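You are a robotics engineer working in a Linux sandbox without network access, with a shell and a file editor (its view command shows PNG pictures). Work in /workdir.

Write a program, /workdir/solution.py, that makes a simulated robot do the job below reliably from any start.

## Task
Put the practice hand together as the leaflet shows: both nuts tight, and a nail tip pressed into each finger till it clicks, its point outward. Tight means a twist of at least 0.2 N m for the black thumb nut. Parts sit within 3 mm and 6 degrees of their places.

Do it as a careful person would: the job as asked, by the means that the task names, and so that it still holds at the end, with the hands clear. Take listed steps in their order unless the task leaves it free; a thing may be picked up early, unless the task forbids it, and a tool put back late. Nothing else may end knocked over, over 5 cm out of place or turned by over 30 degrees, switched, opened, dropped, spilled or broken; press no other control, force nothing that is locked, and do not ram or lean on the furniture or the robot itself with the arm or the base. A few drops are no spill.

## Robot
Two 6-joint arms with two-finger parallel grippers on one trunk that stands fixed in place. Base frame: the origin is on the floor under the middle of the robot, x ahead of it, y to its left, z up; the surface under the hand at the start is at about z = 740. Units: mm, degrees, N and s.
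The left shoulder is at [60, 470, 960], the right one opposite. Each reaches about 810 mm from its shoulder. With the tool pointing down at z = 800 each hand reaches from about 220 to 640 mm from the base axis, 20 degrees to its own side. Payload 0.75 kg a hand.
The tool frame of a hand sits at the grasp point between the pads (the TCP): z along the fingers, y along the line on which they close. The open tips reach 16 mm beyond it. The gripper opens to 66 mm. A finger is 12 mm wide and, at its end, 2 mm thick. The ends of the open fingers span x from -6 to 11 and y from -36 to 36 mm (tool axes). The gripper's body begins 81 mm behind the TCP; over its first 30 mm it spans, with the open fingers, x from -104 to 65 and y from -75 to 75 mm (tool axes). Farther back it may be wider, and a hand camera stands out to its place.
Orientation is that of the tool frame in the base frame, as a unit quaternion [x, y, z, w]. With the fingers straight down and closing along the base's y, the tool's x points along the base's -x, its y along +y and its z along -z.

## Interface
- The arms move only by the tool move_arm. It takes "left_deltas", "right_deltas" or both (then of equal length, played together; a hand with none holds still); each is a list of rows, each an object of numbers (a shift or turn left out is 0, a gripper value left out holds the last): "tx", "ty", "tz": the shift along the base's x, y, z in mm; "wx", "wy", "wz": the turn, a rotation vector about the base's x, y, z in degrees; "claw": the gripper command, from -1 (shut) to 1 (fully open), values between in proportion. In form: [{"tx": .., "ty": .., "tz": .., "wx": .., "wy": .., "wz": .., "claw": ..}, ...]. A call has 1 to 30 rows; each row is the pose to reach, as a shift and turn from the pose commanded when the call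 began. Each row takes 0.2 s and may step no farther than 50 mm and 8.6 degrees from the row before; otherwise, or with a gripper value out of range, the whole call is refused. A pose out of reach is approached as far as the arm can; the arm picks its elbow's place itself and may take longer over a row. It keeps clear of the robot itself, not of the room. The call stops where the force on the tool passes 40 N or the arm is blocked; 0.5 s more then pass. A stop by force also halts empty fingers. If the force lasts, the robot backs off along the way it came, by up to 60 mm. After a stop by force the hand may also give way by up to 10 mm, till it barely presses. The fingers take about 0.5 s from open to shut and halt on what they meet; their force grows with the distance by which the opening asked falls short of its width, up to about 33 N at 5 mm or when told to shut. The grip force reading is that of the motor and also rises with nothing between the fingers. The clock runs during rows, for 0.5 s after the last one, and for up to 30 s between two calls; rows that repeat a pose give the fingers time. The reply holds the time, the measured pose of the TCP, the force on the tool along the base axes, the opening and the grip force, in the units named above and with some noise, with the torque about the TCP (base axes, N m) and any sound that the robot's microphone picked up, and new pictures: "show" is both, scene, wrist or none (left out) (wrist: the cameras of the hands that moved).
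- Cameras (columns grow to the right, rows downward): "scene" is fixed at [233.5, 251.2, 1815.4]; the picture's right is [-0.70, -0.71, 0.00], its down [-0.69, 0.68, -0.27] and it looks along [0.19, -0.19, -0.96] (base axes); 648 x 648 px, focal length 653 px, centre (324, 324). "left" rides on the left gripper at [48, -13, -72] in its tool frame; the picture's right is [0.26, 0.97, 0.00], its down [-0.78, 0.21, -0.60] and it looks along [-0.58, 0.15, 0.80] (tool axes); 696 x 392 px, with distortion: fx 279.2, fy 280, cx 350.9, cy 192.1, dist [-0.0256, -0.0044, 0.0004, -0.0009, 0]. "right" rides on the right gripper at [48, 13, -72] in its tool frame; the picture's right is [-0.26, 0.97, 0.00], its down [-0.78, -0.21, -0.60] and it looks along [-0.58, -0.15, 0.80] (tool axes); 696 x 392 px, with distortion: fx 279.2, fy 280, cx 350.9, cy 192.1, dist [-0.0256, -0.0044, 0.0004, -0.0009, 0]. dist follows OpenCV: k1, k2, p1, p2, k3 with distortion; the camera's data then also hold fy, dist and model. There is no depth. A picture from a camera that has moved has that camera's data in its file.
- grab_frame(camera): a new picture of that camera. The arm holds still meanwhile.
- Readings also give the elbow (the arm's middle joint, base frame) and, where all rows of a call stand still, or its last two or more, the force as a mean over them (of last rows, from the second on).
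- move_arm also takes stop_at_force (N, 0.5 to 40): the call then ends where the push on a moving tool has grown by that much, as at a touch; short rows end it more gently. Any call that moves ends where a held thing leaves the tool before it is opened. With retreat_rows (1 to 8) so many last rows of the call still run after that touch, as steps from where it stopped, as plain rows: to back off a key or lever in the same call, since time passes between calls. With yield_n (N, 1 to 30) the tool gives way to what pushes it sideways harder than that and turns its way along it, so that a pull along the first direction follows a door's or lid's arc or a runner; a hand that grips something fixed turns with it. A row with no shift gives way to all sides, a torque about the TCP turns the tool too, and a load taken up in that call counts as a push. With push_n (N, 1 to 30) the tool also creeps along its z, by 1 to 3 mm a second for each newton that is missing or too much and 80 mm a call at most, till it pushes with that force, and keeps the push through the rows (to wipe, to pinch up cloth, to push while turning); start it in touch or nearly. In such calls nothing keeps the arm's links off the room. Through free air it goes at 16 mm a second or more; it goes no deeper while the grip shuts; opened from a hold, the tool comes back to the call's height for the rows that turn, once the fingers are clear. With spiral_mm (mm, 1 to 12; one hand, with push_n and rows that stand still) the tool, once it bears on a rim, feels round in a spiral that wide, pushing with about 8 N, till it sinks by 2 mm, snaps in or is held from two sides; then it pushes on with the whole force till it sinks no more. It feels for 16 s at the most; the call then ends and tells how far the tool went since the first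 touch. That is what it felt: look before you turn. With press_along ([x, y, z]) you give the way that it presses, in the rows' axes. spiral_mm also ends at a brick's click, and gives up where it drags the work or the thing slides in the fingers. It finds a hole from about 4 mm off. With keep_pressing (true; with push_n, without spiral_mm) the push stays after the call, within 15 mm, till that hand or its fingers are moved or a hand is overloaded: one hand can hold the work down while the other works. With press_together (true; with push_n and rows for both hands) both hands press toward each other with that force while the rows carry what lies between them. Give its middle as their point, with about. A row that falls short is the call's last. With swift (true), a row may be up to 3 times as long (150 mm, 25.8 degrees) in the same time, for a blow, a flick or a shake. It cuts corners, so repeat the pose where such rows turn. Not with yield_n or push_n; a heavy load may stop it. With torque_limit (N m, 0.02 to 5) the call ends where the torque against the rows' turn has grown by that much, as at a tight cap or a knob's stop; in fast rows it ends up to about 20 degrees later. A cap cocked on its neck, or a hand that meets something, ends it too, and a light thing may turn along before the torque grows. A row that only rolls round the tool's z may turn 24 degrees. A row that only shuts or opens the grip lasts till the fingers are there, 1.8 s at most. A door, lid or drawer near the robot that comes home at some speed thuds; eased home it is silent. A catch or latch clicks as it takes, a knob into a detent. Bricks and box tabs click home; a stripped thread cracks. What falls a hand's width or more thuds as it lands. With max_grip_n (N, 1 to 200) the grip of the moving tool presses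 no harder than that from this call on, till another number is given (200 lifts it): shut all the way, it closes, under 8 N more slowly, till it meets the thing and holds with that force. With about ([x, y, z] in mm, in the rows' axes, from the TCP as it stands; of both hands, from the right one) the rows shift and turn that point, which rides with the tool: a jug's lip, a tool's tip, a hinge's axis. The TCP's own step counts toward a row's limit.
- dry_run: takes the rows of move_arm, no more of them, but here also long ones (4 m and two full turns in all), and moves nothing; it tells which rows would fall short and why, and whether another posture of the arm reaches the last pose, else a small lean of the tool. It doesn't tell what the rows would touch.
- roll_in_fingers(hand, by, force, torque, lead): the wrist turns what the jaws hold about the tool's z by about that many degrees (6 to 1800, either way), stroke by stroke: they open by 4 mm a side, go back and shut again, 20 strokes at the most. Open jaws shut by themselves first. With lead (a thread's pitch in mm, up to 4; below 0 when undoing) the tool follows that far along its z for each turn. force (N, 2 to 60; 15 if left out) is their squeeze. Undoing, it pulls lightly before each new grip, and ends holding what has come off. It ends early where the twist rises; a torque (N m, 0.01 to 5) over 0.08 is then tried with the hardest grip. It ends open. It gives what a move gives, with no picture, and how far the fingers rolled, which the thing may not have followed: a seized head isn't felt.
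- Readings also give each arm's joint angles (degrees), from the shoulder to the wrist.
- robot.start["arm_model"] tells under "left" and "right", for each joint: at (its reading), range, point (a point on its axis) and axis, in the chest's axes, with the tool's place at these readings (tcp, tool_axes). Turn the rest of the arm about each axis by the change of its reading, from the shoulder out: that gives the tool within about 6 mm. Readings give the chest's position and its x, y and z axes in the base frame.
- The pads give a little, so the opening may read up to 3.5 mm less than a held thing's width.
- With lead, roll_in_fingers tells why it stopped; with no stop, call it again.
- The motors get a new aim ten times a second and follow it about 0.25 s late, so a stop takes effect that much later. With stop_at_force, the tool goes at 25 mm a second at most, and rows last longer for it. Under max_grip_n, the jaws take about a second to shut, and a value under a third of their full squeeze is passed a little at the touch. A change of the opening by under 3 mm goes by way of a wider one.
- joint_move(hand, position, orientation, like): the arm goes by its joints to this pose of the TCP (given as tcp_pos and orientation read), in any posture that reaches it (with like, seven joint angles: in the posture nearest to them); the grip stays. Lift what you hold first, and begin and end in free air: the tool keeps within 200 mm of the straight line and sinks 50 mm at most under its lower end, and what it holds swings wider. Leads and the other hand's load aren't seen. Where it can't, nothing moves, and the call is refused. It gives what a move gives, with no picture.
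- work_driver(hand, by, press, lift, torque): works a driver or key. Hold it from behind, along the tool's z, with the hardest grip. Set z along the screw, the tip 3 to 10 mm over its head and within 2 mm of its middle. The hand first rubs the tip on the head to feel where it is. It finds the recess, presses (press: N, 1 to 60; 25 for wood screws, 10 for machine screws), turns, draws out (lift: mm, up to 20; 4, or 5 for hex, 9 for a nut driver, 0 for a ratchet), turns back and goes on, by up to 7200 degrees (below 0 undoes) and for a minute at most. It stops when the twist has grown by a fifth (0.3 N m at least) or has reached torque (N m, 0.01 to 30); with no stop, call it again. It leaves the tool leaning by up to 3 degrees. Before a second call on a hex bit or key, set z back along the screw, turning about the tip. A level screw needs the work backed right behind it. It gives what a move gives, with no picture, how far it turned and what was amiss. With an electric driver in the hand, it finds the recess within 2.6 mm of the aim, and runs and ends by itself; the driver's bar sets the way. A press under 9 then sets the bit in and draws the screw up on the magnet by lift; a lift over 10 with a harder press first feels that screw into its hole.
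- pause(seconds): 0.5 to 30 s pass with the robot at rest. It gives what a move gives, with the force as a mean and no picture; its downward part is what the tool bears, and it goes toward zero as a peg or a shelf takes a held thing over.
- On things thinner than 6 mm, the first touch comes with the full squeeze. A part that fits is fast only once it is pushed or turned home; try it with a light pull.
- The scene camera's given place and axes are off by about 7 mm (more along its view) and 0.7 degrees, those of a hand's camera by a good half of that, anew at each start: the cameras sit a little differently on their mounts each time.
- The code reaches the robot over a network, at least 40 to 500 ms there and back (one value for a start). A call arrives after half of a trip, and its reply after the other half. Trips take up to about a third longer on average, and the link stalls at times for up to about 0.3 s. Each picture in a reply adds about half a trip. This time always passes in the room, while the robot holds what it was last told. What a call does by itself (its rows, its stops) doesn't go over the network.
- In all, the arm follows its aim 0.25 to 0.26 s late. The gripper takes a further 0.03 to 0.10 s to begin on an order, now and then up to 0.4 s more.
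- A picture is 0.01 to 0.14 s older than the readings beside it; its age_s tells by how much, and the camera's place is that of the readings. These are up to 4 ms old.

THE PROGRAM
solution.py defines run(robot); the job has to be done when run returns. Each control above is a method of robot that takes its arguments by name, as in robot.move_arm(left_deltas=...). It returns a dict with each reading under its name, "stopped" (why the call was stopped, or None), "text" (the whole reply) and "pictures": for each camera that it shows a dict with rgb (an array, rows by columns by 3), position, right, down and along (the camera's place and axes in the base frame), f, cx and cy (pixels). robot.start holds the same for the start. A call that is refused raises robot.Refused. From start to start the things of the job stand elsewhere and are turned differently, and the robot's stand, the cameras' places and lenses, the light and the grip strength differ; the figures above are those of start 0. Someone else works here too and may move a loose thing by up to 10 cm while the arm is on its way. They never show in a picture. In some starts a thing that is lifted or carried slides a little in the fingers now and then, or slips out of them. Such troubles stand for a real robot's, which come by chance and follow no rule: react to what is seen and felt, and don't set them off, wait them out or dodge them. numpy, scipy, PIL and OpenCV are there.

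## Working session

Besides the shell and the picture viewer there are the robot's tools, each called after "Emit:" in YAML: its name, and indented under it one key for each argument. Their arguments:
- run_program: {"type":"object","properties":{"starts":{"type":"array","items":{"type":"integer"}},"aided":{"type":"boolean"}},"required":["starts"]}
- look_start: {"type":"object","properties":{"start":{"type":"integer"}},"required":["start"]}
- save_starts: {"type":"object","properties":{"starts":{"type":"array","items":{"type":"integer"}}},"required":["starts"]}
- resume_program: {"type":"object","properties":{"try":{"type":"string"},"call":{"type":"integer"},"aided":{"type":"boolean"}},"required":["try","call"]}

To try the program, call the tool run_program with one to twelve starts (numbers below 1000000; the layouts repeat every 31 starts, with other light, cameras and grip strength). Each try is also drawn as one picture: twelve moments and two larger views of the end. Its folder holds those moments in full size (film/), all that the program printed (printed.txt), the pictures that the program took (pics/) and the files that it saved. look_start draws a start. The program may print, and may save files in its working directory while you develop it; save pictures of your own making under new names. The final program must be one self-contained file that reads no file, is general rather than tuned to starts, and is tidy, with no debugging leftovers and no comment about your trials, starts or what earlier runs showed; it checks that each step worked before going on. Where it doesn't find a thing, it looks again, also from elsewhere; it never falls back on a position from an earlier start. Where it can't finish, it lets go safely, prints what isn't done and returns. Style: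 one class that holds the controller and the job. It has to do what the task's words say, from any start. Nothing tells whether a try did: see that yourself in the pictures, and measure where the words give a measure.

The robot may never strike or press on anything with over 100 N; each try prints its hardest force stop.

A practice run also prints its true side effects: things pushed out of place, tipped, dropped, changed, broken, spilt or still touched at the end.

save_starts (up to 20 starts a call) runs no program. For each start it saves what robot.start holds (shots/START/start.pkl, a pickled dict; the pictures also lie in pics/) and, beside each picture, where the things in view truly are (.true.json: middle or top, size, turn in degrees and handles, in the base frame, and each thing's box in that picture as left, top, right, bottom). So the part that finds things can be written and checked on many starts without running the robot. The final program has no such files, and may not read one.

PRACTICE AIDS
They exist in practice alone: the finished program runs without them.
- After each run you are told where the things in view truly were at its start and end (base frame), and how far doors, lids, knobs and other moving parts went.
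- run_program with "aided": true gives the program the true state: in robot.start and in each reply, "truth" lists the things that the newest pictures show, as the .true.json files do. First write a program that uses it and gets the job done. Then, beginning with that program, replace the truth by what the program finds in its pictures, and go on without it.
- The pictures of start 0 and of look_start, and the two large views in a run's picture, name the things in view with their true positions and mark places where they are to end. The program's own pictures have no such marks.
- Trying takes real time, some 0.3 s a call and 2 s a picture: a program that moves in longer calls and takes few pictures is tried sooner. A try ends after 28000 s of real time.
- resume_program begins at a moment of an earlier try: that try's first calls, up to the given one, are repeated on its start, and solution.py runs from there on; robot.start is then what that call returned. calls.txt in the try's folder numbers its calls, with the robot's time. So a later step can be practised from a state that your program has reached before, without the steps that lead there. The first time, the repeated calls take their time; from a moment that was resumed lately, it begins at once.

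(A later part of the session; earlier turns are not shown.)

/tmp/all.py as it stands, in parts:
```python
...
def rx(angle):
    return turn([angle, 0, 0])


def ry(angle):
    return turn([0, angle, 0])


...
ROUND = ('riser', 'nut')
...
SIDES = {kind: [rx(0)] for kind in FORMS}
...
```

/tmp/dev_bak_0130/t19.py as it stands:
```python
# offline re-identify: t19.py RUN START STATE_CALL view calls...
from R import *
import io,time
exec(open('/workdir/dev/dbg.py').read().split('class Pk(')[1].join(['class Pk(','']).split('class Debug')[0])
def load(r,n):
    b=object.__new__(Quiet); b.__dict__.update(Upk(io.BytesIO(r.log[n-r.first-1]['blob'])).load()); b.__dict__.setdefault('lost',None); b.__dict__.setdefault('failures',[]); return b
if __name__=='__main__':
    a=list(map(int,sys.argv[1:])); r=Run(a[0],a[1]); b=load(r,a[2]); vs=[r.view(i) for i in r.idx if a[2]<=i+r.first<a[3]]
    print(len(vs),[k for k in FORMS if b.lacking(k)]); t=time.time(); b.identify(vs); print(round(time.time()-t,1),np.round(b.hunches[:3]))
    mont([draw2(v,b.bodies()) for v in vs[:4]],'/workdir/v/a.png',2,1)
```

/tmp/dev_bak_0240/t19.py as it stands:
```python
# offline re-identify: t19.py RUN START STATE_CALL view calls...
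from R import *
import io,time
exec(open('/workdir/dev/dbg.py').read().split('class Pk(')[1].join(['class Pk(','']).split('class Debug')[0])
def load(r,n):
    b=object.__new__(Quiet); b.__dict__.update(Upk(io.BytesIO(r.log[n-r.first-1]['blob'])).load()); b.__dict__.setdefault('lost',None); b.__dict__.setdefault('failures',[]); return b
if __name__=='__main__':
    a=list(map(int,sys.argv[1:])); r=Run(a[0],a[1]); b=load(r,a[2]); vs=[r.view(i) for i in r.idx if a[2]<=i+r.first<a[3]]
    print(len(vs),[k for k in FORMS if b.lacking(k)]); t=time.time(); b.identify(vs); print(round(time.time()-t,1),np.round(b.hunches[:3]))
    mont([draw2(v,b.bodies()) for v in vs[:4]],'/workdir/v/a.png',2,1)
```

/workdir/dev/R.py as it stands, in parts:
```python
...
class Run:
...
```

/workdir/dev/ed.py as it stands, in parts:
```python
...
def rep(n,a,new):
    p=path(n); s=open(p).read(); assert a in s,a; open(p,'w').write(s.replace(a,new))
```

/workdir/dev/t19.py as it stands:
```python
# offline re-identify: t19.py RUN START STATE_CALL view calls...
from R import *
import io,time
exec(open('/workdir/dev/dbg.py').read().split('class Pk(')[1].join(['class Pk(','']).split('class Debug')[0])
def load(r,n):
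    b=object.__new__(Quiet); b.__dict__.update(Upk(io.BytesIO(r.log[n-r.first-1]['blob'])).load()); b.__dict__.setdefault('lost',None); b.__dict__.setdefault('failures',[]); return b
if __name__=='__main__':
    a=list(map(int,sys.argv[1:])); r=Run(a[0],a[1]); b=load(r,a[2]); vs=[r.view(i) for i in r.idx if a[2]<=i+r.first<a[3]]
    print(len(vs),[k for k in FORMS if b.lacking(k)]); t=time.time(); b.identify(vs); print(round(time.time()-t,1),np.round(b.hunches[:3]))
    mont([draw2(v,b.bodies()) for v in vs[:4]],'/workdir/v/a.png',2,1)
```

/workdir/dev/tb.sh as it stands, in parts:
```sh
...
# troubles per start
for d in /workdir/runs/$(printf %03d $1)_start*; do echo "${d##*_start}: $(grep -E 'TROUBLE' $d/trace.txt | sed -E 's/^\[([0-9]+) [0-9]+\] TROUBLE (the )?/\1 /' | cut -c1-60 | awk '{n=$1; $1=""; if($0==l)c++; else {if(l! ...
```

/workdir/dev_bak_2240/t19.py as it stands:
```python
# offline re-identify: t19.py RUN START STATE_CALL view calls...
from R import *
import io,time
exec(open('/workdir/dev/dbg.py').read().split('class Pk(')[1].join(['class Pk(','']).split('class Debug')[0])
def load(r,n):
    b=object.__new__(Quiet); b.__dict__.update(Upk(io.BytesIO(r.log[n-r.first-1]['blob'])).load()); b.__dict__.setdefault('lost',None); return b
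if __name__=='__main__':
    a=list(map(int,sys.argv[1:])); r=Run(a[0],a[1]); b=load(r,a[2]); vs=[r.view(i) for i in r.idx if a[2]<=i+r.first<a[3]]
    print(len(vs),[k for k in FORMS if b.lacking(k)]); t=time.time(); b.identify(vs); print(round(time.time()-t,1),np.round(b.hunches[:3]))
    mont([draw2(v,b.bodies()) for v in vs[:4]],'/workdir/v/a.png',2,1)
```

View /workdir/v/a.png

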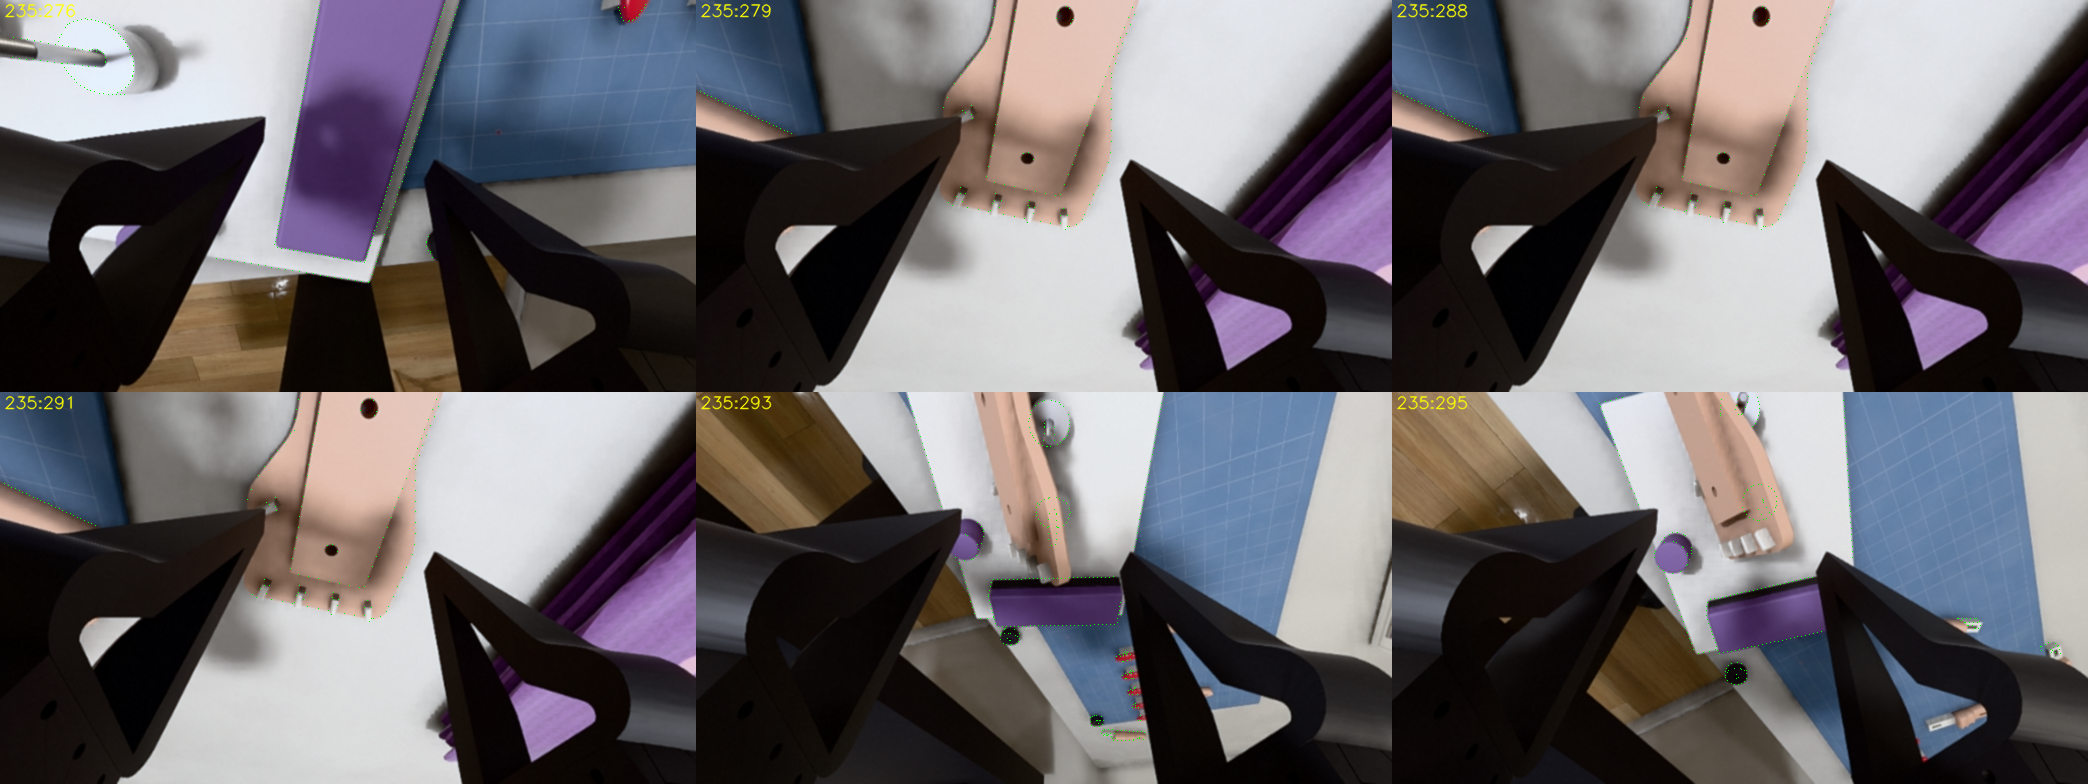

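```bash
cd /workdir/dev; cat R.py; python3 - <<'EOF'
import pickle,numpy as np
L=pickle.load(open('../runs/034_start235/log.pkl','rb'))
print(type(L),len(L),L[0].keys())
for i in (286,292,294,296):
    for t in (L[i]['reply'].get('truth') or []):
        if 'palm' in t['name']: print(i,{k:v for k,v in t.items() if k not in('box','boxes')})
EOF
cat p5_plan.py
```

```text
from V import *
import json
class Run:
    def __init__(s,n,st=None):
        s.dir=rundir(n,st); d=pickle.load(open(s.dir+'/log.pkl','rb')); s.log=d['log']; s.start=d['start']; s.first=d.get('first',0)
        s.files={}
        for h in HANDS:
            fs=sorted([f for f in glob.glob(f'{s.dir}/pics/*_{h}.png') if not f.endswith(f'/000_{h}.png')],key=lambda f:int(f.split('/')[-1].split('_')[0]))
            idx=[i for i,l in enumerate(s.log) if h in l['pics']]
            for i,f in zip(idx,fs[len(fs)-len(idx):] if len(fs)>len(idx) else fs): s.files[i]=(h,f)
        s.maps={}
        s.idx=sorted(s.files)
        s.cal=next((l['after'] for l in s.log if l.get('after') and all(abs(e).sum()>0 for e in l['after']['errors'])),None)
    def arm(s,h,st):
        k=HANDS.index(h)
        return Record(name=h,shoulder=np.add(s.start['chest position'],s.start['arm_model'][h]['point'][1]),errors=st['errors'][k].copy(),mount=st['mounts'][k],gains=st['gains'][k])
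    def view(s,i):
        h,f=s.files[i]; l=s.log[i]; st=l['after'] if all(abs(e).sum()>0 for e in l['after']['errors']) else s.cal
        a=s.arm(h,st); p=json.load(open(f[:-4]+'.json')); p['rgb']=cv2.imread(f)[:,:,::-1]
        if h not in s.maps: s.maps[h]=lens_maps(p)
        v=make_view(p,s.maps[h],a.gains); v.joints=joints_for(a.shoulder,HandBuilder.read_pose(l['reply'],h)); v.opening=l['reply'][h+'_gripper_width']; place_view(v,a); v.arm=a; v.i=i
        return v
    def at(s,n):
        "view for trace tag [n ..]"
        return s.view(max(i for i in s.idx if i<n-s.first))
    def things(s,i,when='after'): return [(FORMS[t[0]],t[1]) for t in s.log[i][when]['things']]
    def show(s,ns,scale=1,box=None,cols=2,when='after',plain=False,gamma=1):
        ims=[]
        for n in ns:
            v=s.at(n); th=[] if plain else s.things(v.i,when)
            ims.append(draw2(v,th,scale,box,gamma))
        mont(ims,'/workdir/v/a.png',cols,1,list(ns))
    def builder(s,cls=None,n=None):
        b=object.__new__(cls or Quiet); st=s.cal if n is None else s.log[s.at(n).i]['after']
        b.mat=st['mat']; b.things=[]; b.steps=leaflet_steps(); b.rest=None; b.lost=None; b.hunches=[]; b.dice=np.random.default_rng(0); b.mishaps=0; b.arms=[s.arm(h,st) for h in HANDS]
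        for a in b.arms: a.held=None
        return b
def draw2(view,bodies,scale=1,box=None,gamma=1):
    im=draw(view,[],scale,box,gamma); o=np.zeros(2) if box is None else np.array(box[:2])
    for k,b in enumerate(bodies):
        m=outline(view,b[0],b[1],bodies[:k]+bodies[k+1:],400)
        if m is None: continue
        for p in ((m.pixels-o+0.5)*scale-0.5)[::2 if scale<2 else 1]:
            x,y=np.round(p).astype(int)
            if 0<=x<im.shape[1] and 0<=y<im.shape[0]: im[y:y+1+(scale>2),x:x+1+(scale>2)]=(0,255,0)
    return im
class Quiet(HandBuilder):
    def say(self,*a): print(' '.join(' '.join(str(x).split()) for x in a))
    def where(self,T): return np.r_[T[:3,3],yaw_of(T),tilt_of(T)].round(1)


# ---------------------------------------------------------------- the leaflet's steps and the grips

def leaflet_steps():
    """Each step seats a part on the rest or on an earlier step's part, from `entry` mm above its seat.

    `mouth` is the point of the part that has to meet its mate. It slides on till it is `stop` mm above its seat.
    """
    def step(name, kind, seat, entry, base=None, mouth=0.0, stop=0.0):
        return Record(name=name, kind=kind, seat=seat, entry=entry, base=base, mouth=np.array([mouth, 0, 0]),
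                      stop=stop, part=None)

    risers = [step(f'{name} riser', 'riser', flat(*stud, 12), 63.5) for name, stud in zip(('rear', 'front'), STUDS)]
    bolster = step('bolster', 'bolster', flat(82, 10, 12, 90), 11.5)
    palm = step('palm shell', 'palm', flat(-46, 10, 30), 45.5, mouth=-14)
    dome = step('domed shell', 'dome', flat(-46, 10, 48), 27.5, mouth=-14)
    nuts = [step(f'{name} nut', 'nut', flat(*stud, 62), 13.5, stop=6.5) for name, stud in zip(('rear', 'front'), STUDS)]
    fingers, nails = [], []
    for (x, y, yaw), name, kind in zip(
            PEGS, ('thumb', 'index finger', 'middle finger', 'ring finger', 'little finger'),
            ('thumb', 'medium finger', 'long finger', 'medium finger', 'short finger')):
        half = FINGERS[kind][0] / 2
        fingers.append(step(name, kind, flat(x, y, 10, yaw) @ flat(half - 10, 0, 0), 7.5, palm, mouth=10 - half))
        nails.append(step(f'nail of the {name}', 'nail', flat(half - 12.5, 0, 11.2), 6, fingers[-1]))
    return risers + [bolster, palm] + fingers + [dome] + nuts + nails


# Place and width of what the rest can be pulled by.
HANDLES = [((*POST, 24), 27.8), ((*STUDS[0], 24), 5.9)] + [((*pin, 16), 5.9) for pin in PINS]
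# Where the jaws' tips may pinch a part: point, direction along the jaws, width, and cost.
PINCHES = {
    'riser': [((0, 0, z), yaw, 28, cost) for yaw in range(0, 180, 15) for z, cost in ((8, 0), (13, 0.8))],
    'nut': [((0, 0, z), yaw, 25.5, cost) for yaw in range(0, 180, 15) for z, cost in ((6, 0), (10, 1))],
    'bolster': [((x, 0, 14), 0, 48, abs(x) / 40) for x in (0, -22, 22, -45, 45)],
    'palm': [((x, 2.6, z), 0, 43.2, abs(x) / 40 + cost) for x in (0, -20, 22, -40) for z, cost in ((12.5, 0), (14, 1))],
    'dome': [((x, 0, z), 0, 58, z - 1.5 + cost) for x, cost in ((-40, 0), (-48, 0.6)) for z in (1.5, 2.5, 3.5)],
    **{kind: [((10 - length / 2, 0, 3.5), 0, 13.2, 0), ((6 - length / 2, 0, 3.5), 0, 13.2, 0.4),
              ((tang + 10 - length / 2, 0, 7.5), 0, width, 0.3), ((length / 2 - 32, 0, 7), 0, width, 0.4),
              ((tang + 10 - length / 2, 0, 9.5), 0, width, 1.5)]
       for kind, (length, width, tang) in FINGERS.items()},
    'nail': [((0.8, 0, 0.5), 0, 14, 0)],
    'rest': [(place, yaw, width, 0) for place, width in HANDLES for yaw in range(0, 180, 30)],
}


def tabled(rows):
    """Grips: the tool in the part's frame as it picks it up and puts it down, width, cost, further cost at a seat."""
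    return Record(**dict(zip(('tools', 'landings', 'widths', 'costs', 'seating'), map(np.array, zip(*rows)))))


@lru_cache(None)
def grips_for(kind):
    """All grips on an upright part."""
    leans = (0, -10, 10, -18, 18, -25, 25, -31, 31, -37, 37, 43)
    cants = (0, -9, 9, -18, 18, -27, 27) if kind in FINGERS else (0, -9, 9, -16, 16) if kind == 'bolster' else (0,)
    rows, nail = [], kind == 'nail'
    for point, yaw, width, cost in PINCHES[kind]:
        overhang = abs(point[0] + FINGERS[kind][0] / 2 - 10) / 12 if kind in FINGERS else 0
        rows += [(pose(point, tool_axes(yaw + flip, lean, cant)) @ pose(-TIP), width,
                  cost + (lean / (15 if nail else 23 if lean > 0 else 28)) ** 2 + abs(cant) / 6 + 2 * (nail and not flip),
                  OUT_OF_REACH if cant or kind == 'dome' and abs(lean) > 20 else overhang)
                 for flip in (0, 180) for lean in leans for cant in cants if width > 14 or not cant]
    floor = PLATE_TOP + 1 if kind == 'rest' else FORMS[kind].points[:, 2].min()
    return tabled([(row[0], *row) for row in rows if all(
        carry(frame, form.points)[:, 2].min() > floor and
        (kind == 'rest' or gap((form, frame), (FORMS[kind], pose()), 0) > -0.3)
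        for form, frame in gripper_bodies(row[0], row[1] + 1))])


def righting(kind, frame, cant):
    """Grips on a toppled part that are canted so much, and the attitude that the opposite cant gives it."""
    if kind == 'nail':
        return nail_righting(frame, cant > 0)
    form, grips = FORMS[kind], grips_for(kind)
    axis = unit(np.cross(UP, frame[2, :3]) * [1, kind in ROUND, 0])
    closing = grips.tools[:, :3, 1]
    usable = (abs(closing[:, 2]) * cant < 0.1) & (grips.widths > 14)
    if kind in ROUND:
        usable = abs(closing @ axis) > 0.99
    tools = pose(form.middle, turn(axis * (tilt_of(frame) - cant))) @ pose(-form.middle) @ grips.tools[usable]
    return (tabled(zip(tools, tools, grips.widths[usable], grips.costs[usable], grips.seating[usable])),
            grounded(form, turn(axis * (2 * cant - tilt_of(frame)))))


def nail_righting(frame, upright):
    """Grips on a fallen nail, and the attitude in which it is put down: upright, or else as it lies.

    On its side it is gripped end to end and rolled over. On its back it is gripped across and vaulted over its point,
    so that it lands in another grip.
    """
    lying, on_back = rz(-yaw_of(frame)) @ frame[:3, :3], frame[2, 2] < -0.5
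    across = ((0.8, 0, 2.7), 0, 14, TIP)
    along = ((0, 0, -0.5), 90, 8, TIP) if on_back else ((5, 0, 1.3), 90, 28.5, TIP - 2 * UP)
    if not upright:
        attitude, ways = lying, [(along, rx(lean), rx(lean)) for lean in (0, -15, 15, -28, 28)]
        ways += [(across, ry(lean), ry(lean)) for lean in (-22, 22)]
        ways += [(((x, 0, 2), 0, 3, TIP + rise * UP), ry(lean), ry(lean)) for lean in (-25, 25)
                 for x, rise in ((14, -1), (5, 3.5)) if abs(frame[2, 1]) > 0.8]
    elif on_back:
        attitude = rz(180) @ NOSE_DOWN
        ways = [(across, ry(-first), ry(last)) for first, last in ((34, 34), (28, 40), (39, 29), (20, 42))]
    else:
        attitude, ways = rx(0), [(along, lying @ rx(lean), rx(lean)) for lean in range(-42, 43, 7)]
    rows = [(pose(point, lying.T @ first @ tool_axes(yaw + flip)) @ pose(-pad),
             pose(point, attitude.T @ last @ tool_axes(yaw + flip)) @ pose(-pad), width,
             4 * (2 - first[2, 2] - last[2, 2]), 0)
            for (point, yaw, width, pad), first, last in ways for flip in (0, 180)]
    return tabled(rows), grounded(FORMS['nail'], attitude)


def is_toppled(thing):
    """Whether a part has to be put down the right way up before it can be fitted."""
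    if thing.kind == 'nail':
        tilt, height = tilt_of(thing.pose), thing.pose[2, 3] - MAT_TOP
        return abs(thing.pose[2, 1]) > 0.26 or height > 30 or abs(tilt - 20.5) > 5 and (tilt > 15 or abs(height - 12) > 2)
    return tilt_of(thing.pose) > 55


def resting(kind):
    """The pose in which a part lies on level ground, the right way up."""
    return grounded(FORMS[kind], NOSE_DOWN if kind == 'nail' else rx(0))


def grounded(form, attitude):
    return pose(-UP * (form.points @ attitude[2]).min(), attitude)


def turns_of(kind):
    """The turns that leave a part looking the same."""
    return np.array([flat(0, 0, 0, yaw) for yaw in range(0, 360, SYMMETRY.get(kind, 360))])


def pull_arc(handle, heading):
    """The poses that the rest takes, in its own frame, as a handle is pulled along a heading that turns with it."""
    offset, pull = np.multiply(handle, [1, 1, 0]), rz(heading)[:, 0] * PULL_STRIDE
    spin = np.cross(offset, pull)[2] / (FRICTION_RADIUS ** 2 + offset @ offset) / RAD
    stride = pose(offset + pull, rz(spin)) @ pose(-offset)
    return [np.linalg.matrix_power(stride, count) for count in range(11)]


def pull_effort(starts, ends):
    """About how many pulls it takes to get the rest from some poses to others."""
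    cosine = np.clip((starts[..., :2, 0] * ends[..., :2, 0]).sum(axis=-1), -1, 1)
    return np.hypot(norm((starts - ends)[..., :2, 3], axis=-1), 200 * np.arccos(cosine)) / 100


def plate_gaps(rests, points):
    """How near the plate comes to a set of points, for each of many poses of the rest."""
    local = (points[:, :2] - rests[..., None, :2, 3]) @ rests[..., :2, :2]
    return norm(np.maximum(abs(local) - PLATE_SIZE / 2, 0), axis=-1).min(axis=-1)


def footprint(form):
    """Points spread over a body as seen from above, in its own frame."""
    return form.middle + form.half * [(x, y, 0) for x in np.linspace(-1, 1, 7) for y in (-1, 0, 1)]


FRICTION_RADIUS, PULL_STRIDE = 115, 14
PULLS = np.array([[pull_arc(place, heading) for heading in range(0, 360, 30)] for place, _ in HANDLES])
REST_PLACES = np.array([flat(x, y, 0, yaw) for x in range(-110, 51, 10) for y in range(-40, 91, 10)
                        for yaw in range(0, 360, 10)])
# The tool on a nut's seat while it screws the nut down, and how far it turns either way.
SCREWING, STROKE = pose(UP * 22, DOWN), 150
SPOTS = np.array([flat(x, y, 0, yaw) for x in range(-125, 126, 25) for y in range(-525, 526, 25)
                  for yaw in range(0, 360, 30)])

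# Where a tool goes, in its own axes, to see a seat past the part that it holds.
ASIDES = [pose(shift) for shift in ((-42, 0, 0), (-15, 70, -12), (-15, -70, -12), (-90, 0, -25), (45, 0, -25))]
NAIL_ASIDES = [pose((-26, 0, -height), ry(-pitch)) for height in (20, 30) for pitch in (0, 8, 14)]
# How an arm looks for a thing: distance, heading of the camera, lean of the sight.
CLOSE_UPS = [(240, -80, 16), (240, 0, 0), (240, 80, 16)]
NAIL_CLOSE_UPS = [(210, -60, 30), (220, 0, 0), (210, 60, 30)]
# Where an arm looks first: point on its half of the mat, distance, heading of the camera, opening of the jaws.
SURVEY = [(-120, 440, 300, 0, 66), (-150, 340, 280, -20, 20), (-70, 200, 290, -40, 66), (-70, 90, 280, -130, 20),
          (-160, 100, 310, -190, 20), (90, 0, 310, -190, 20), (170, 40, 310, -190, 20), (100, 220, 290, -50, 20),
          (50, 360, 290, -120, 20), (0, 510, 310, -110, 20), (130, 470, 310, -180, 20), (230, 350, 290, -190, 66)]Traceback (most recent call last):
  File "<stdin>", line 3, in <module>
KeyError: 0
```

```bash
cd /workdir/dev; cat p7_choose.py; cat p3_models.py
```

```text
    # ------------------------------------------------------------ choosing grips and places

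    def seat_of(self, step):
        """Where a step's part belongs now."""
        if step.base is None:
            return self.rest.pose @ step.seat
        return (step.base.part.pose if step.base.part else self.seat_of(step.base)) @ step.seat

    def free_spots(self, thing, kept_clear=()):
        """Poses in which a part can be put down flat, with room for the jaws round it."""
        taken = [carry(frame, form.points) for form, frame in self.bodies(thing) + list(kept_clear)]
        room = cv2.distanceTransform(vacancy(self.mat, taken), cv2.DIST_L2, 3) * CELL
        spots = SPOTS[::12] if thing.kind in ROUND else SPOTS
        points = footprint(thing.form) @ spots[:, :2, :3].transpose(0, 2, 1) + spots[:, None, :2, 3]
        room = sample(room, (points - MAP_CORNER) / CELL).min(axis=1)
        on_mat = (abs(points) < MAT_SIZE / 2 - (25 if thing.kind == 'nail' else 4)).all(axis=(1, 2))
        beside = ((abs(points) > [-1, MAT_SIZE[1] / 2 + 16]) & (abs(points) < [175, TABLE_SIDE - 60])).all(axis=(1, 2))
        chosen = self.dice.permutation(np.nonzero((on_mat | beside) & (room > 16))[0])[:500]
        spots = self.mat @ spots[chosen]
        spots[beside[chosen], 2, 3] = TABLE_TOP
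        perches = [rider.pose @ flat(45, y, 14) for rider in self.riders() for y in (-20, 20)
                   if (rider.kind, thing.kind) == ('dome', 'nut')]
        costs = np.maximum(40 - room[chosen], 0) / 50
        if thing.kind == 'nail':
            costs = 3 * costs + norm((spots - self.mat @ HOLDER_PLACES[2])[:, :2, 3], axis=1) / 200
        return np.array([*spots, *perches]), np.r_[costs, np.ones(len(perches))]

    def awkwardness(self, rests):
        """What the nuts and the nails would cost the arms, with a margin, for each of many poses of the rest."""
        total, margin = 0, pose([6, 0, 16])
        for step in self.steps:
            seats = (margin @ rests @ inverse(self.rest.pose) @ self.seat_of(step))[..., None, :, :]
            if step.kind == 'nut':
                costs = [strain(arm, seats @ turns_of('bolster') @ SCREWING) for arm in self.arms]
            elif step.kind == 'nail':
                grips = grips_for('nail')
                tipping = np.maximum(-(inverse(self.mat) @ seats)[..., 0, 3] - MAT_SIZE[0] / 2 - 10, 0) / 5
                costs = [strain(arm, seats @ grips.tools) + strain(arm, self.mat @ HOLDER_PLACES[2] @ grips.tools) +
                         grips.costs + tipping for arm in self.arms]
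            else:
                continue
            total += np.interp(np.min(costs, axis=(0, -1)), (0, 6, OUT_OF_REACH, 200), (0, 6, 12, 100))
        return total

    def leeway(self, rests):
        """How much room poses of the rest leave to the nails' holders, the mat's front edge and the leaflet."""
        local = inverse(self.mat) @ rests
        back = local[..., 0, 3] + abs(local[..., 0, :2]) @ PLATE_SIZE / 2
        return np.min([plate_gaps(local, np.array([place[:3, 3] for place in HOLDER_PLACES[:2]])) - 30,
                       local[..., 0, 3] + MAT_SIZE[0] / 2 - 35, TABLE_BACK - 25 - back], axis=0)

    def plan_drag(self, leniency):
        """The next pull of the rest toward a place within reach, or None if it is near enough."""
        here, places = self.rest.pose, self.mat @ REST_PLACES
        places = places[self.leeway(places) > 3]
        costs = self.awkwardness(places) + pull_effort(here, places) / 2
        target = places[costs.argmin()]
        self.say('DRAG', self.where(here)[[0, 1, 3]].round(), self.awkwardness(here).round(1), self.where(target)[[0, 1, 3]].round(), self.awkwardness(target).round(1))  #D
        if self.awkwardness(here) < costs.min() + leniency and self.leeway(here) > -12:
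            return None
        pulls = PULLS.reshape(-1, *PULLS.shape[2:])
        firsts = here @ pulls
        seconds = firsts[:, :, None, None] @ pulls[:, ::2]
        least = min(self.leeway(here), 0) - 0.1
        handles = np.repeat([[*place, 1] for place, _ in HANDLES], PULLS.shape[1], axis=0)[:, None, :, None]
        barred = []
        for legs in (firsts, seconds):
            stretch = [norm((legs @ handles)[..., :2, 0] - arm.shoulder[:2], axis=-1) for arm in self.arms]
            too_far = np.maximum.accumulate(stretch, axis=-1).min(axis=0) > 690 - 25 * min(self.mishaps, 3)
            barred.append(too_far | (np.minimum.accumulate(self.leeway(legs), axis=-1) < least))
        lengths = np.arange(pulls.shape[1])
        costs = 3 * pull_effort(seconds, target) + OUT_OF_REACH * barred[1] + (lengths / 12 + 0.4 * (lengths > 0))[::2]
        costs += (OUT_OF_REACH * (barred[0] | (lengths == 0)) + lengths / 12)[..., None, None]
        shortlist = np.argsort(costs, axis=None)[:600]
        first, length, second, more = (index[:, None] for index in np.unravel_index(shortlist, costs.shape))
        ways = np.hstack([firsts[first, np.minimum(lengths, length)],
                          seconds[first, length, second, np.minimum(lengths[:seconds.shape[3]], more)]])
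        things = [thing for thing in self.things if thing.kind not in ('rest', 'nail') and not thing.step]
        gaps = np.array([plate_gaps(ways, carry(thing.pose, footprint(thing.form))) for thing in things])
        hits = gaps < np.minimum(gaps[..., :1] - 1, 14) + (gaps[..., :1] < 1)
        best = (costs.flat[shortlist] + hits.any(axis=2).sum(axis=0)).argmin()
        way = ways[best, :length[best, 0] + 1]
        return Record(way=way, handle=handles[first[best, 0], 0, :3, 0], swept=ways[best, ::2],
                      in_the_way=[thing for thing, hit in zip(things, hits) if hit[best, :len(way)].any()])

    def crowding(self, tool, width, ignored):
        """What it costs to have the jaws round a part here, for want of room."""
        room = self.clearance(tool, min(width + 5, WIDE_OPEN), None, ignored)
        return OUT_OF_REACH if room < -self.mishaps / 4 else max(3 - room, 0) / 6

    def easiest_grip(self, thing, way, tools, costs, width, ignored):
        """The arm and the grip that best follow a thing through a series of poses."""
        costs = costs + np.array([strain(arm, way[:, None] @ tools).max(axis=0) for arm in self.arms])
        costs += self.dice.random(costs.shape) * self.mishaps / 2 + [[0.4 * arm.parked] for arm in self.arms]
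        cost, hand, row = min((costs[hand, row] + self.crowding(way[0] @ tools[row], width, ignored), hand, row)
                              for hand, row in zip(*np.divmod(np.argsort(costs, axis=None)[:25], len(tools))))
        return Record(cost=cost, arm=self.arms[hand], thing=thing, grip=tools[row], width=width, ignored=ignored,
                      turn=None)

    def plan(self, thing, step=None, kept_clear=(), cant=RIGHTING_CANT):
        """The first move of the easiest way for a part to its seat, or without a step to any free spot.

        Where no single grip will do, the part is put down and gripped anew, twice at most. A toppled part is righted
        first, and if that can't be done where it lies, it is moved to where it can.
        """
        grips, attitude, turns = grips_for(thing.kind), resting(thing.kind), turns_of(thing.kind)
        if is_toppled(thing):
            step, (grips, attitude) = None, righting(thing.kind, thing.pose, cant)
        spots, spot_costs = self.free_spots(thing, kept_clear)
        spots, spot_costs = spots @ attitude, spot_costs + 10 * bool(step and step.kind == 'nail')
        if not cant:
            later = spots[:, None] @ righting(thing.kind, thing.pose, RIGHTING_CANT)[0].tools
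            spot_costs += np.min([strain(arm, later) for arm in self.arms], axis=(0, 2), initial=10)
            spot_costs += self.dice.random(len(spots))
        seats = self.seat_of(step) @ turns if step else turns[:0]
        frames = np.concatenate([[thing.pose], seats, spots])
        at_seat, at_spot = slice(1, 1 + len(seats)), slice(1 + len(seats), None)
        tools = frames[None] @ grips.landings[:, None]
        tools[:, 0] = thing.pose @ grips.tools
        raised = tools.copy()
        raised[..., 2, 3] += 25
        raised[:, at_seat, 2, 3] += step.entry - 15 if step else 0
        costs = np.array([np.maximum(strain(arm, tools), strain(arm, raised)) for arm in self.arms])
        costs[..., at_seat] += grips.seating[:, None]
        costs[..., 0] += 1 + tools[:, 0, 2, 2] + self.dice.random(costs.shape[:2]) * min(self.mishaps, 3) / 6
        for failed in self.failures:
            if failed.thing.kind == thing.kind:
                unlike = norm((grips.tools - failed.grip) @ pose(TIP, 15 * rx(0)), axis=(1, 2))
                costs[..., 0] += 0.8 * np.exp(-(unlike / 8) ** 2)
        checked, ignored = set(), [thing] + ([step.base.part] if step and step.kind == 'nail' else [])
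        while len(checked) < 300:
            to_go = np.r_[OUT_OF_REACH, np.zeros(len(seats)), np.add(spot_costs, OUT_OF_REACH * bool(step))]
            for legs in range(3):
                onward = costs + to_go
                totals = costs + (grips.costs + onward.min(axis=2))[..., None]
                if totals[..., 0].min() < RELAY_COST * (legs + 1):
                    break
                to_go[at_spot] = np.minimum(to_go[at_spot], totals.min(axis=(0, 1))[at_spot] + spot_costs + RELAY_COST)
            hand, row = np.unravel_index(totals[..., 0].argmin(), totals.shape[:2])
            column, cost = onward[hand, row].argmin(), totals[hand, row, 0]
            if cost >= OUT_OF_REACH:
                break
            needed = {(row, 0), (row, column)}
            if step and column > len(seats):
                next_grip = np.unravel_index(totals[..., column].argmin(), totals.shape[:2])
                needed |= {(next_grip[1], column), (next_grip[1], onward[next_grip].argmin())}
            extra = {pair: self.crowding(tools[pair], grips.widths[pair[0]], ignored) for pair in needed - checked}
            if sum(extra.values()) < min(0.01 + len(checked) / 20, 5):
                return Record(cost=cost, arm=self.arms[hand], thing=thing, grip=grips.tools[row], ignored=ignored,
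                              landing=grips.landings[row], width=grips.widths[row], goal=frames[column],
                              turn=turns[column - 1] if column <= len(seats) else None)
            for (row, column), cost in extra.items():
                costs[:, row, column] += cost
            checked |= needed
        if is_toppled(thing) and cant:
            return self.plan(thing, None, kept_clear, 0)
        return Record(cost=OUT_OF_REACH, thing=thing)


# ---------------------------------------------------------------- the things and their places
# A part's own frame has its origin in the middle of its underside and x toward the fingertips.

TABLE_TOP, MAT_TOP = 740.0, 746.0
MAT_SIZE, GRID_SIZE, GRID_CELLS = np.array([298.0, 778.5]), np.array([277.2, 757.6]), (14, 38)
TABLE_FRONT, TABLE_BACK, TABLE_SIDE = -200, 215, 640
LEAFLET_FOOT = [(x, y, 0) for x in (205, 400) for y in (-235, 365)]
PLATE_SIZE, PLATE_TOP = np.array([241.7, 179.6]), 12
STUDS, PINS, POST = [(-93, 10), (-27, 10)], [(82, -40), (82, 60)], (-2, -70)
PEGS = [(7, -36, -50), (59, -33, -15), (59, -11, -4.5), (59, 11, 5), (59, 33, 16.5)]
# Length, width and length of the white tang.
FINGERS = {'thumb': (82.5, 22, 36), 'long finger': (105.5, 19.2, 24), 'medium finger': (93.5, 18.3, 24),
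           'short finger': (80.5, 16.2, 24)}


def circle(radius, x=0.0, y=0.0, sides=24):
    angles = np.arange(sides) * 2 * np.pi / sides
    return np.c_[x + radius * np.cos(angles), y + radius * np.sin(angles)]


def oblong(length, width, x=0.0, y=0.0, yaw=0.0):
    corners = np.array([[1, 1], [-1, 1], [-1, -1], [1, -1]]) * [length / 2, width / 2]
    return corners @ rz(yaw)[:2, :2].T + [x, y]


def prism(plan, *heights):
    return np.vstack([np.c_[plan, np.full(len(plan), z)] for z in heights])


def block(length, width, height, bevel):
    return np.vstack([prism(oblong(length, width), bevel, height - bevel),
                      prism(oblong(length - 2 * bevel, width - 2 * bevel), 0, height)])


def hole(plan, height):
    return HOLE, np.vstack([prism(plan, height + 0.02), np.r_[plan.mean(axis=0), height - 0.3]])


def section(x, width, low, high):
    """A finger's cross-section: a box with well rounded corners."""
    ring = circle(1, sides=16) @ rz(11.25)[:2, :2]
    ring = np.sign(ring) * (abs(ring) / ring.max()) ** 0.62
    return np.c_[np.full(16, x), ring * [width / 2, (high - low) / 2] + [0, (high + low) / 2]]


def finger_shape(length, width, tang):
    root, tip, bed = -length / 2, length / 2, 0.93 * width
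    return shape((SKIN, np.vstack([section(root + tang, width, 0, 17.8), section(tip - 25, bed, 0, 14),
                                   section(tip - 22.5, bed, 0, 11.2)])),
                 (SKIN, np.vstack([section(tip - 24, bed, 0, 11.2), section(tip - 9, 0.98 * bed, 0, 11.2),
                                   section(tip - 3, 0.78 * bed, 0.4, 11.1), section(tip, 0.38 * bed, 0.8, 11.1)])),
                 (WHITE, prism(oblong(tang + 1, 13.2, root + (tang + 1) / 2), 0, 8.1)),
                 hole(oblong(12.4, 4.3, root + 10), 8.1), hole(oblong(8.2, 3.0, tip - 12.5), 11.2))


def shell_pieces(top, *levels):
    """The outline and holes that both shells share, from (height, inset) levels."""
    wrist, hand = [], []
    for z, inset in levels:
        wrist += [prism(circle(10 - inset, x, y, 12), z) for x in (-59.1, -25) for y in (-18.3, 18.3)]
        hand += [prism(circle(10 - inset, 58.8, y, 12), z) for y in (-36.3, 36.3)]
        hand += [[(x, y - inset * np.sign(y), z) for x, y in
                  ((-31.4, 28.3), (5, 43.7), (17, 46.3), (-30.7, -28.3), (-4.6, -43.3), (5.4, -46.3))]]
    return [(SKIN, np.vstack(wrist)), (SKIN, np.vstack(hand))] + [hole(circle(3.35, x, 0, 12), top) for x in (-47, 19)]


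def nail_shape():
    """The origin is where the peg leaves the shell."""
    half = np.array([[-9.2, 1.2], [-7, 5.6], [-4, 6.9], [3, 7], [9, 6.7], [14, 5.3], [18, 2.7], [19.5, 0.7]])
    plan = np.vstack([half, half * [1, -1]])
    return shape((RED, np.vstack([prism(plan, 0, 2.7), prism(plan * [0.7, 0.3] + [1, 0], 4)])),
                 (RED, prism(oblong(8, 3), -6, 0.5)))


def disc_shape(tint, *tiers):
    """A bored stack of discs, each given as radius, bottom and top."""
    bore = circle(3.3, sides=12)
    return shape(*[(tint, prism(circle(radius), *heights)) for radius, *heights in tiers],
                 hole(bore, tiers[0][2]), (HOLE, -hole(bore, 0)[1]))


MAT = shape((BLUE, prism(oblong(*MAT_SIZE), -6, 0)))
HOLDER = shape((WHITE, prism(oblong(19.3, 10.4, 1.4), -12, -0.1)))
HOLDER_PLACES = [flat(-44.7, -150 - 50 * index, 12, 180) for index in range(5)]
FORMS = {
    'rest': shape((WHITE, block(*PLATE_SIZE, PLATE_TOP, 1.7)), (PURPLE, prism(circle(13.9, *POST), 12, 39)),
                  *[(STEEL, prism(circle(2.95, *place, 12), 12, 75)) for place in STUDS],
                  *[(STEEL, prism(circle(2.95, *place, 12), 12, 23.2)) for place in PINS]),
    'palm': shape(*shell_pieces(18.1, (0, 2.3), (2, 0), (10, 0)), (SKIN, prism(oblong(104.2, 43.2, -13, 2.6), 5, 18.1)),
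                  *[(WHITE, prism(oblong(12, 4, *peg), 10, 16.8)) for peg in PEGS]),
    'dome': shape(*shell_pieces(14, (0, 0.2), (7.5, 0.2), (11, 1.7), (14, 6.7))),
    'bolster': shape((PURPLE, block(135.5, 47.9, 28, 1.4))),
    **{name: finger_shape(*size) for name, size in FINGERS.items()},
    'riser': disc_shape(WHITE, (14.05, 0, 18)),
    'nut': disc_shape(BLACK, (12.75, 4.1, 13), (7.5, 0, 4.5)),
    'nail': nail_shape(),
}
ROUND = ('riser', 'nut')
NOSE_DOWN = ry(20)
# The sides on which each kind can lie, the right one first.
SIDES = {kind: [rx(0)] for kind in FORMS}
SIDES.update({kind: [rx(0), rx(90), rx(-90), rx(180)] for kind in FINGERS})
SIDES.update({kind: [rx(0), ry(90)] for kind in ROUND})
# A fallen nail lies on its point, on a side, or on its back, where its outline stands higher than its shape has it.
FALLEN_NAIL = [(end @ pose(axes=axes), rise) for end in (pose(), flat(9, 0, 0, 180))
               for axes, rise in ((NOSE_DOWN, 0), (rx(45), 0), (rx(-45), 0), (ry(-4) @ rx(180), 1.6))]
SYMMETRY = {'riser': 15, 'nut': 15, 'bolster': 180}

# The gripper in its tool frame. A jaw's y counts from the inside of its tip.
TIP = np.array([2.8, 0.0, 16.0])
BLADE = np.array([[x, y, 16] for x in (-1.9, 7.6) for y in (0.15, 2.3)] +
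                 [[x, y, -38] for x in (-21.1, 19.6) for y in (5.4, 23.5)])
JAW_BASE = np.vstack([BLADE[4:], [[x, y, z] for x, z in ((25.7, -44.4), (29, -49), (29.4, -55), (23, -70), (-36, -80))
                                  for y in (7.5, 25)]])
JAWS = [(shape((JAW, BLADE * [1, side, 1])), side) for side in (1, -1)]
JAW_BASES = [(shape((JAW, JAW_BASE * [1, side, 1])), side) for side in (1, -1)]
GRIPPER = shape((JAW, prism(oblong(169, 150, -19.5), -125, -81)), (JAW, prism(oblong(52, 72, 57), -105, -60)))
GRIPPER_HULL = np.vstack([GRIPPER.points, prism(oblong(40, 80), 20)])


def jaw_bodies(tool, opening, pieces):
    return [(form, tool @ pose([0, side * opening / 2, 0])) for form, side in pieces]


def gripper_bodies(tool, opening):
    return jaw_bodies(tool, opening, JAWS + JAW_BASES) + [(GRIPPER, tool)]
```

```bash
cd /workdir/dev; cat > t51.py <<'EOF'
from t19 import *
r=Run(34,235)
for i in (285,286,287,292,294,296,len(r.log)-1):
    for t in (r.log[i]['reply'].get('truth') or []):
        if 'palm' in t['name'] or 'rest' in t['name']: print(i,{k:v for k,v in t.items() if k not in('box','boxes')})
EOF
python3 t51.py | cut -c1-300; sed -n 1,256p p2_vision.py | grep -n "def \|^[A-Z]" 
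```

```text
285 {'name': 'hand rest', 'centre': [420.0, 47.0, 784.0], 'size': [180.0, 242.0, 76.0], 'yaw': -18.0, 'tilt': 0, 'foot_top_z': [746.0, 822.0]}
285 {'name': 'palm shell', 'centre': [558.0, 472.0, 767.0], 'size': [92.0, 138.0, 18.0], 'yaw': 90.0, 'tilt': 0, 'foot_top_z': [757.0, 777.0]}
286 {'name': 'hand rest', 'centre': [420.0, 47.0, 784.0], 'size': [180.0, 242.0, 76.0], 'yaw': -18.0, 'tilt': 0, 'foot_top_z': [746.0, 822.0]}
286 {'name': 'palm shell', 'centre': [426.0, 113.0, 800.0], 'size': [92.0, 138.0, 18.0], 'yaw': 15.0, 'tilt': 62, 'foot_top_z': [739.0, 860.0]}
287 {'name': 'hand rest', 'centre': [420.0, 47.0, 784.0], 'size': [180.0, 242.0, 76.0], 'yaw': -18.0, 'tilt': 0, 'foot_top_z': [746.0, 822.0]}
287 {'name': 'palm shell', 'centre': [426.0, 113.0, 800.0], 'size': [92.0, 138.0, 18.0], 'yaw': 15.0, 'tilt': 62, 'foot_top_z': [739.0, 860.0]}
292 {'name': 'hand rest', 'centre': [420.0, 47.0, 784.0], 'size': [180.0, 242.0, 76.0], 'yaw': -18.0, 'tilt': 0, 'foot_top_z': [746.0, 822.0]}
292 {'name': 'palm shell', 'centre': [426.0, 113.0, 800.0], 'size': [92.0, 138.0, 18.0], 'yaw': 15.0, 'tilt': 62, 'foot_top_z': [739.0, 860.0]}
294 {'name': 'hand rest', 'centre': [420.0, 47.0, 784.0], 'size': [180.0, 242.0, 76.0], 'yaw': -18.0, 'tilt': 0, 'foot_top_z': [746.0, 822.0]}
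294 {'name': 'palm shell', 'centre': [426.0, 113.0, 800.0], 'size': [92.0, 138.0, 18.0], 'yaw': 15.0, 'tilt': 62, 'foot_top_z': [739.0, 860.0]}
296 {'name': 'hand rest', 'centre': [420.0, 47.0, 784.0], 'size': [180.0, 242.0, 76.0], 'yaw': -18.0, 'tilt': 0, 'foot_top_z': [746.0, 822.0]}
296 {'name': 'palm shell', 'centre': [426.0, 113.0, 800.0], 'size': [92.0, 138.0, 18.0], 'yaw': 15.0, 'tilt': 62, 'foot_top_z': [739.0, 860.0]}
1138 {'name': 'hand rest', 'centre': [420.0, 47.0, 784.0], 'size': [180.0, 242.0, 76.0], 'yaw': -18.0, 'tilt': 0, 'foot_top_z': [746.0, 822.0]}
1138 {'name': 'palm shell', 'centre': [426.0, 113.0, 800.0], 'size': [92.0, 138.0, 18.0], 'yaw': 15.0, 'tilt': 62, 'foot_top_z': [739.0, 860.0]}
3:TABLE, BLUE, WHITE, SKIN, PURPLE, RED, BLACK, HOLE, STEEL, JAW = range(10)
4:TINTS = np.array([[170, 170, 170], [85, 115, 155], [200, 200, 200], [205, 160, 138], [105, 72, 150],
8:def contrast_table():
20:CONTRAST, PLAINNESS = contrast_table()
23:def shape(*pieces):
48:def project(view, points):
55:def rays(view, pixels):
61:def on_level(view, pixels, height):
67:def sample(image, pixels):
73:def cast(view, pixels, bodies):
98:def outline(view, form, frame, others, count=260):
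143:def peaks(response, steps, floor):
153:def cross_sections(view, marks, span, sides):
162:def find_edges(view, marks, span):
174:def equations(view, marks, frame, about, width):
191:def fit(views, form, prior, spread, others=(), spans=(10, 4, 2.5)):
212:def loose(*sigmas):
216:def lens_maps(picture):
226:def camera_pose(picture):
231:def white_balance(rgb):
244:def make_view(picture, maps, gains):
```

```bash
cd /workdir/runs; grep -H "TROUBLE.*\(slipped\|left the tool\)" 02[6-9]_*/trace.txt 03[24]_*/trace.txt | sed 's/\/trace.txt//' | cut -c1-110 | awk '{k=$1; sub(/:.*/,"",k); c[k]++; if(c[k]<=3) print}'; cd ../dev; cat tb.sh; bash tb.sh 34 | cut -c1-260
```

```text
026_start11:[181 364] TROUBLE the riser slipped out of the jaws
026_start11:[353 633] TROUBLE the long finger slipped out of the jaws
026_start12:[222 414] TROUBLE the bolster slipped out of the jaws
026_start12:[583 983] TROUBLE the dome slipped out of the jaws
026_start13:[253 538] TROUBLE the thumb slipped out of the jaws
026_start13:[313 681] TROUBLE the medium finger slipped out of the jaws
026_start38:[373 618] TROUBLE the dome slipped out of the jaws
026_start38:[594 1108] TROUBLE the dome slipped out of the jaws
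026_start46:[594 1267] TROUBLE stopped in row 3 (left hand): the held thing left the tool; the commanded pose 
026_start46:[637 1325] TROUBLE stopped in row 1 (left hand): the held thing left the tool; the commanded pose 
026_start6:[568 992] TROUBLE stopped in row 1 (left hand): the held thing left the tool; the commanded pose is
028_start20:[378 667] TROUBLE the thumb slipped out of the jaws
028_start20:[397 710] TROUBLE the thumb slipped out of the jaws
029_start35:[216 394] TROUBLE the bolster slipped out of the jaws
029_start35:[767 1296] TROUBLE the nail slipped out of the jaws
029_start40:[488 912] TROUBLE stopped in row 8 (left hand): the held thing left the tool; the commanded pose i
029_start42:[672 1268] TROUBLE the nail slipped out of the jaws
029_start50:[621 1079] TROUBLE stopped in row 3 (left hand): the held thing left the tool; the commanded pose 
029_start51:[424 786] TROUBLE the dome slipped out of the jaws
029_start56:[228 462] TROUBLE the palm slipped out of the jaws
029_start59:[69 167] TROUBLE the palm slipped out of the jaws
032_start122:[194 435] TROUBLE the riser slipped out of the jaws
032_start122:[486 981] TROUBLE the medium finger slipped out of the jaws
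032_start139:[179 447] TROUBLE the medium finger slipped out of the jaws
034_start233:[248 499] TROUBLE the palm slipped out of the jaws
034_start233:[294 580] TROUBLE the thumb slipped out of the jaws
034_start233:[330 656] TROUBLE the thumb slipped out of the jaws
034_start235:[287 614] TROUBLE the palm slipped out of the jaws
034_start236:[615 1251] TROUBLE stopped in row 6 (left hand): the held thing left the tool; the commanded pose
#!/bin/bash
# troubles per start
for d in /workdir/runs/$(printf %03d $1)_start*; do echo "${d##*_start}: $(grep -E 'TROUBLE' $d/trace.txt | sed -E 's/^\[([0-9]+) [0-9]+\] TROUBLE (the )?/\1 /' | cut -c1-60 | awk '{n=$1; $1=""; if($0==l)c++; else {if(l!="")printf "%s%s%s; ",f,l,(c>1?" x"c:""); l=$0;c=1;f=n}} END{printf "%s%s%s",f,l,(c>1?" x"c:"")}')"; done
219: 
220: 
221: 704 nail is not properly in the jaws x3
223: 116 rest is not where it was x4; 390 thumb is out of reach; 409 thumb is not properly in the jaws; 436 rest is not where it was x2; 882 domed shell does not go on x3; 1206 nut is not where it was x7; 1308 rest is not where it was x14
224: 395 nut is not where it was
226: 
228: 266 palm is not where it was
231: 662 nail is not properly in the jaws
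233: 248 palm slipped out of the jaws; 294 thumb slipped out of the jaws x2; 736 nail is not properly in the jaws
235: 287 palm slipped out of the jaws; 355 no palm is to be found x12
236: 349 index finger has shifted in the jaws; 350 an arm fell short of its pose; 615 stopped in row 6 (left hand): the held thing left the to
237: 351 ring finger has shifted in the jaws x2; 499 jaws did not get round the nut
```

```bash
cd /workdir/dev; python3 - <<'EOF'
from ed import *
rep(3,"""SIDES.update({kind: [rx(0), ry(90)] for kind in ROUND})
""","""SIDES.update({kind: [rx(0), ry(90)] for kind in ROUND})
SIDES.update({kind: [*map(rx, (0, 35, -35, 65, -65)), ry(28), ry(-28)] for kind in ('palm', 'dome')})
SIDES['bolster'] = [rx(0), rx(45), rx(90), ry(25)]
""")
EOF
cat ed.py; python3 t19.py 34 235 289 298
```

```text
def path(n):
    import glob; return glob.glob(f'/workdir/dev/p{n}_*.py')[0]
def sub(n,a,b,new):
    p=path(n); s=open(p).read(); i=s.index(a); j=s.index(b,i+1) if b else len(s); open(p,'w').write(s[:i]+new+s[j:])
def rep(n,a,new):
    p=path(n); s=open(p).read(); assert a in s,a; open(p,'w').write(s.replace(a,new))
4 ['palm']
8.5 [[431. 115. 797.]
 [431. 115. 797.]
 [441. 122. 823.]]
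```

```bash
cd /workdir/dev; python3 t19.py 34 235 289 296
```

```text
3 ['palm']
found palm 0.79 [430.7 115.1 796.6 -99.2 62.5]
6.6 []
```

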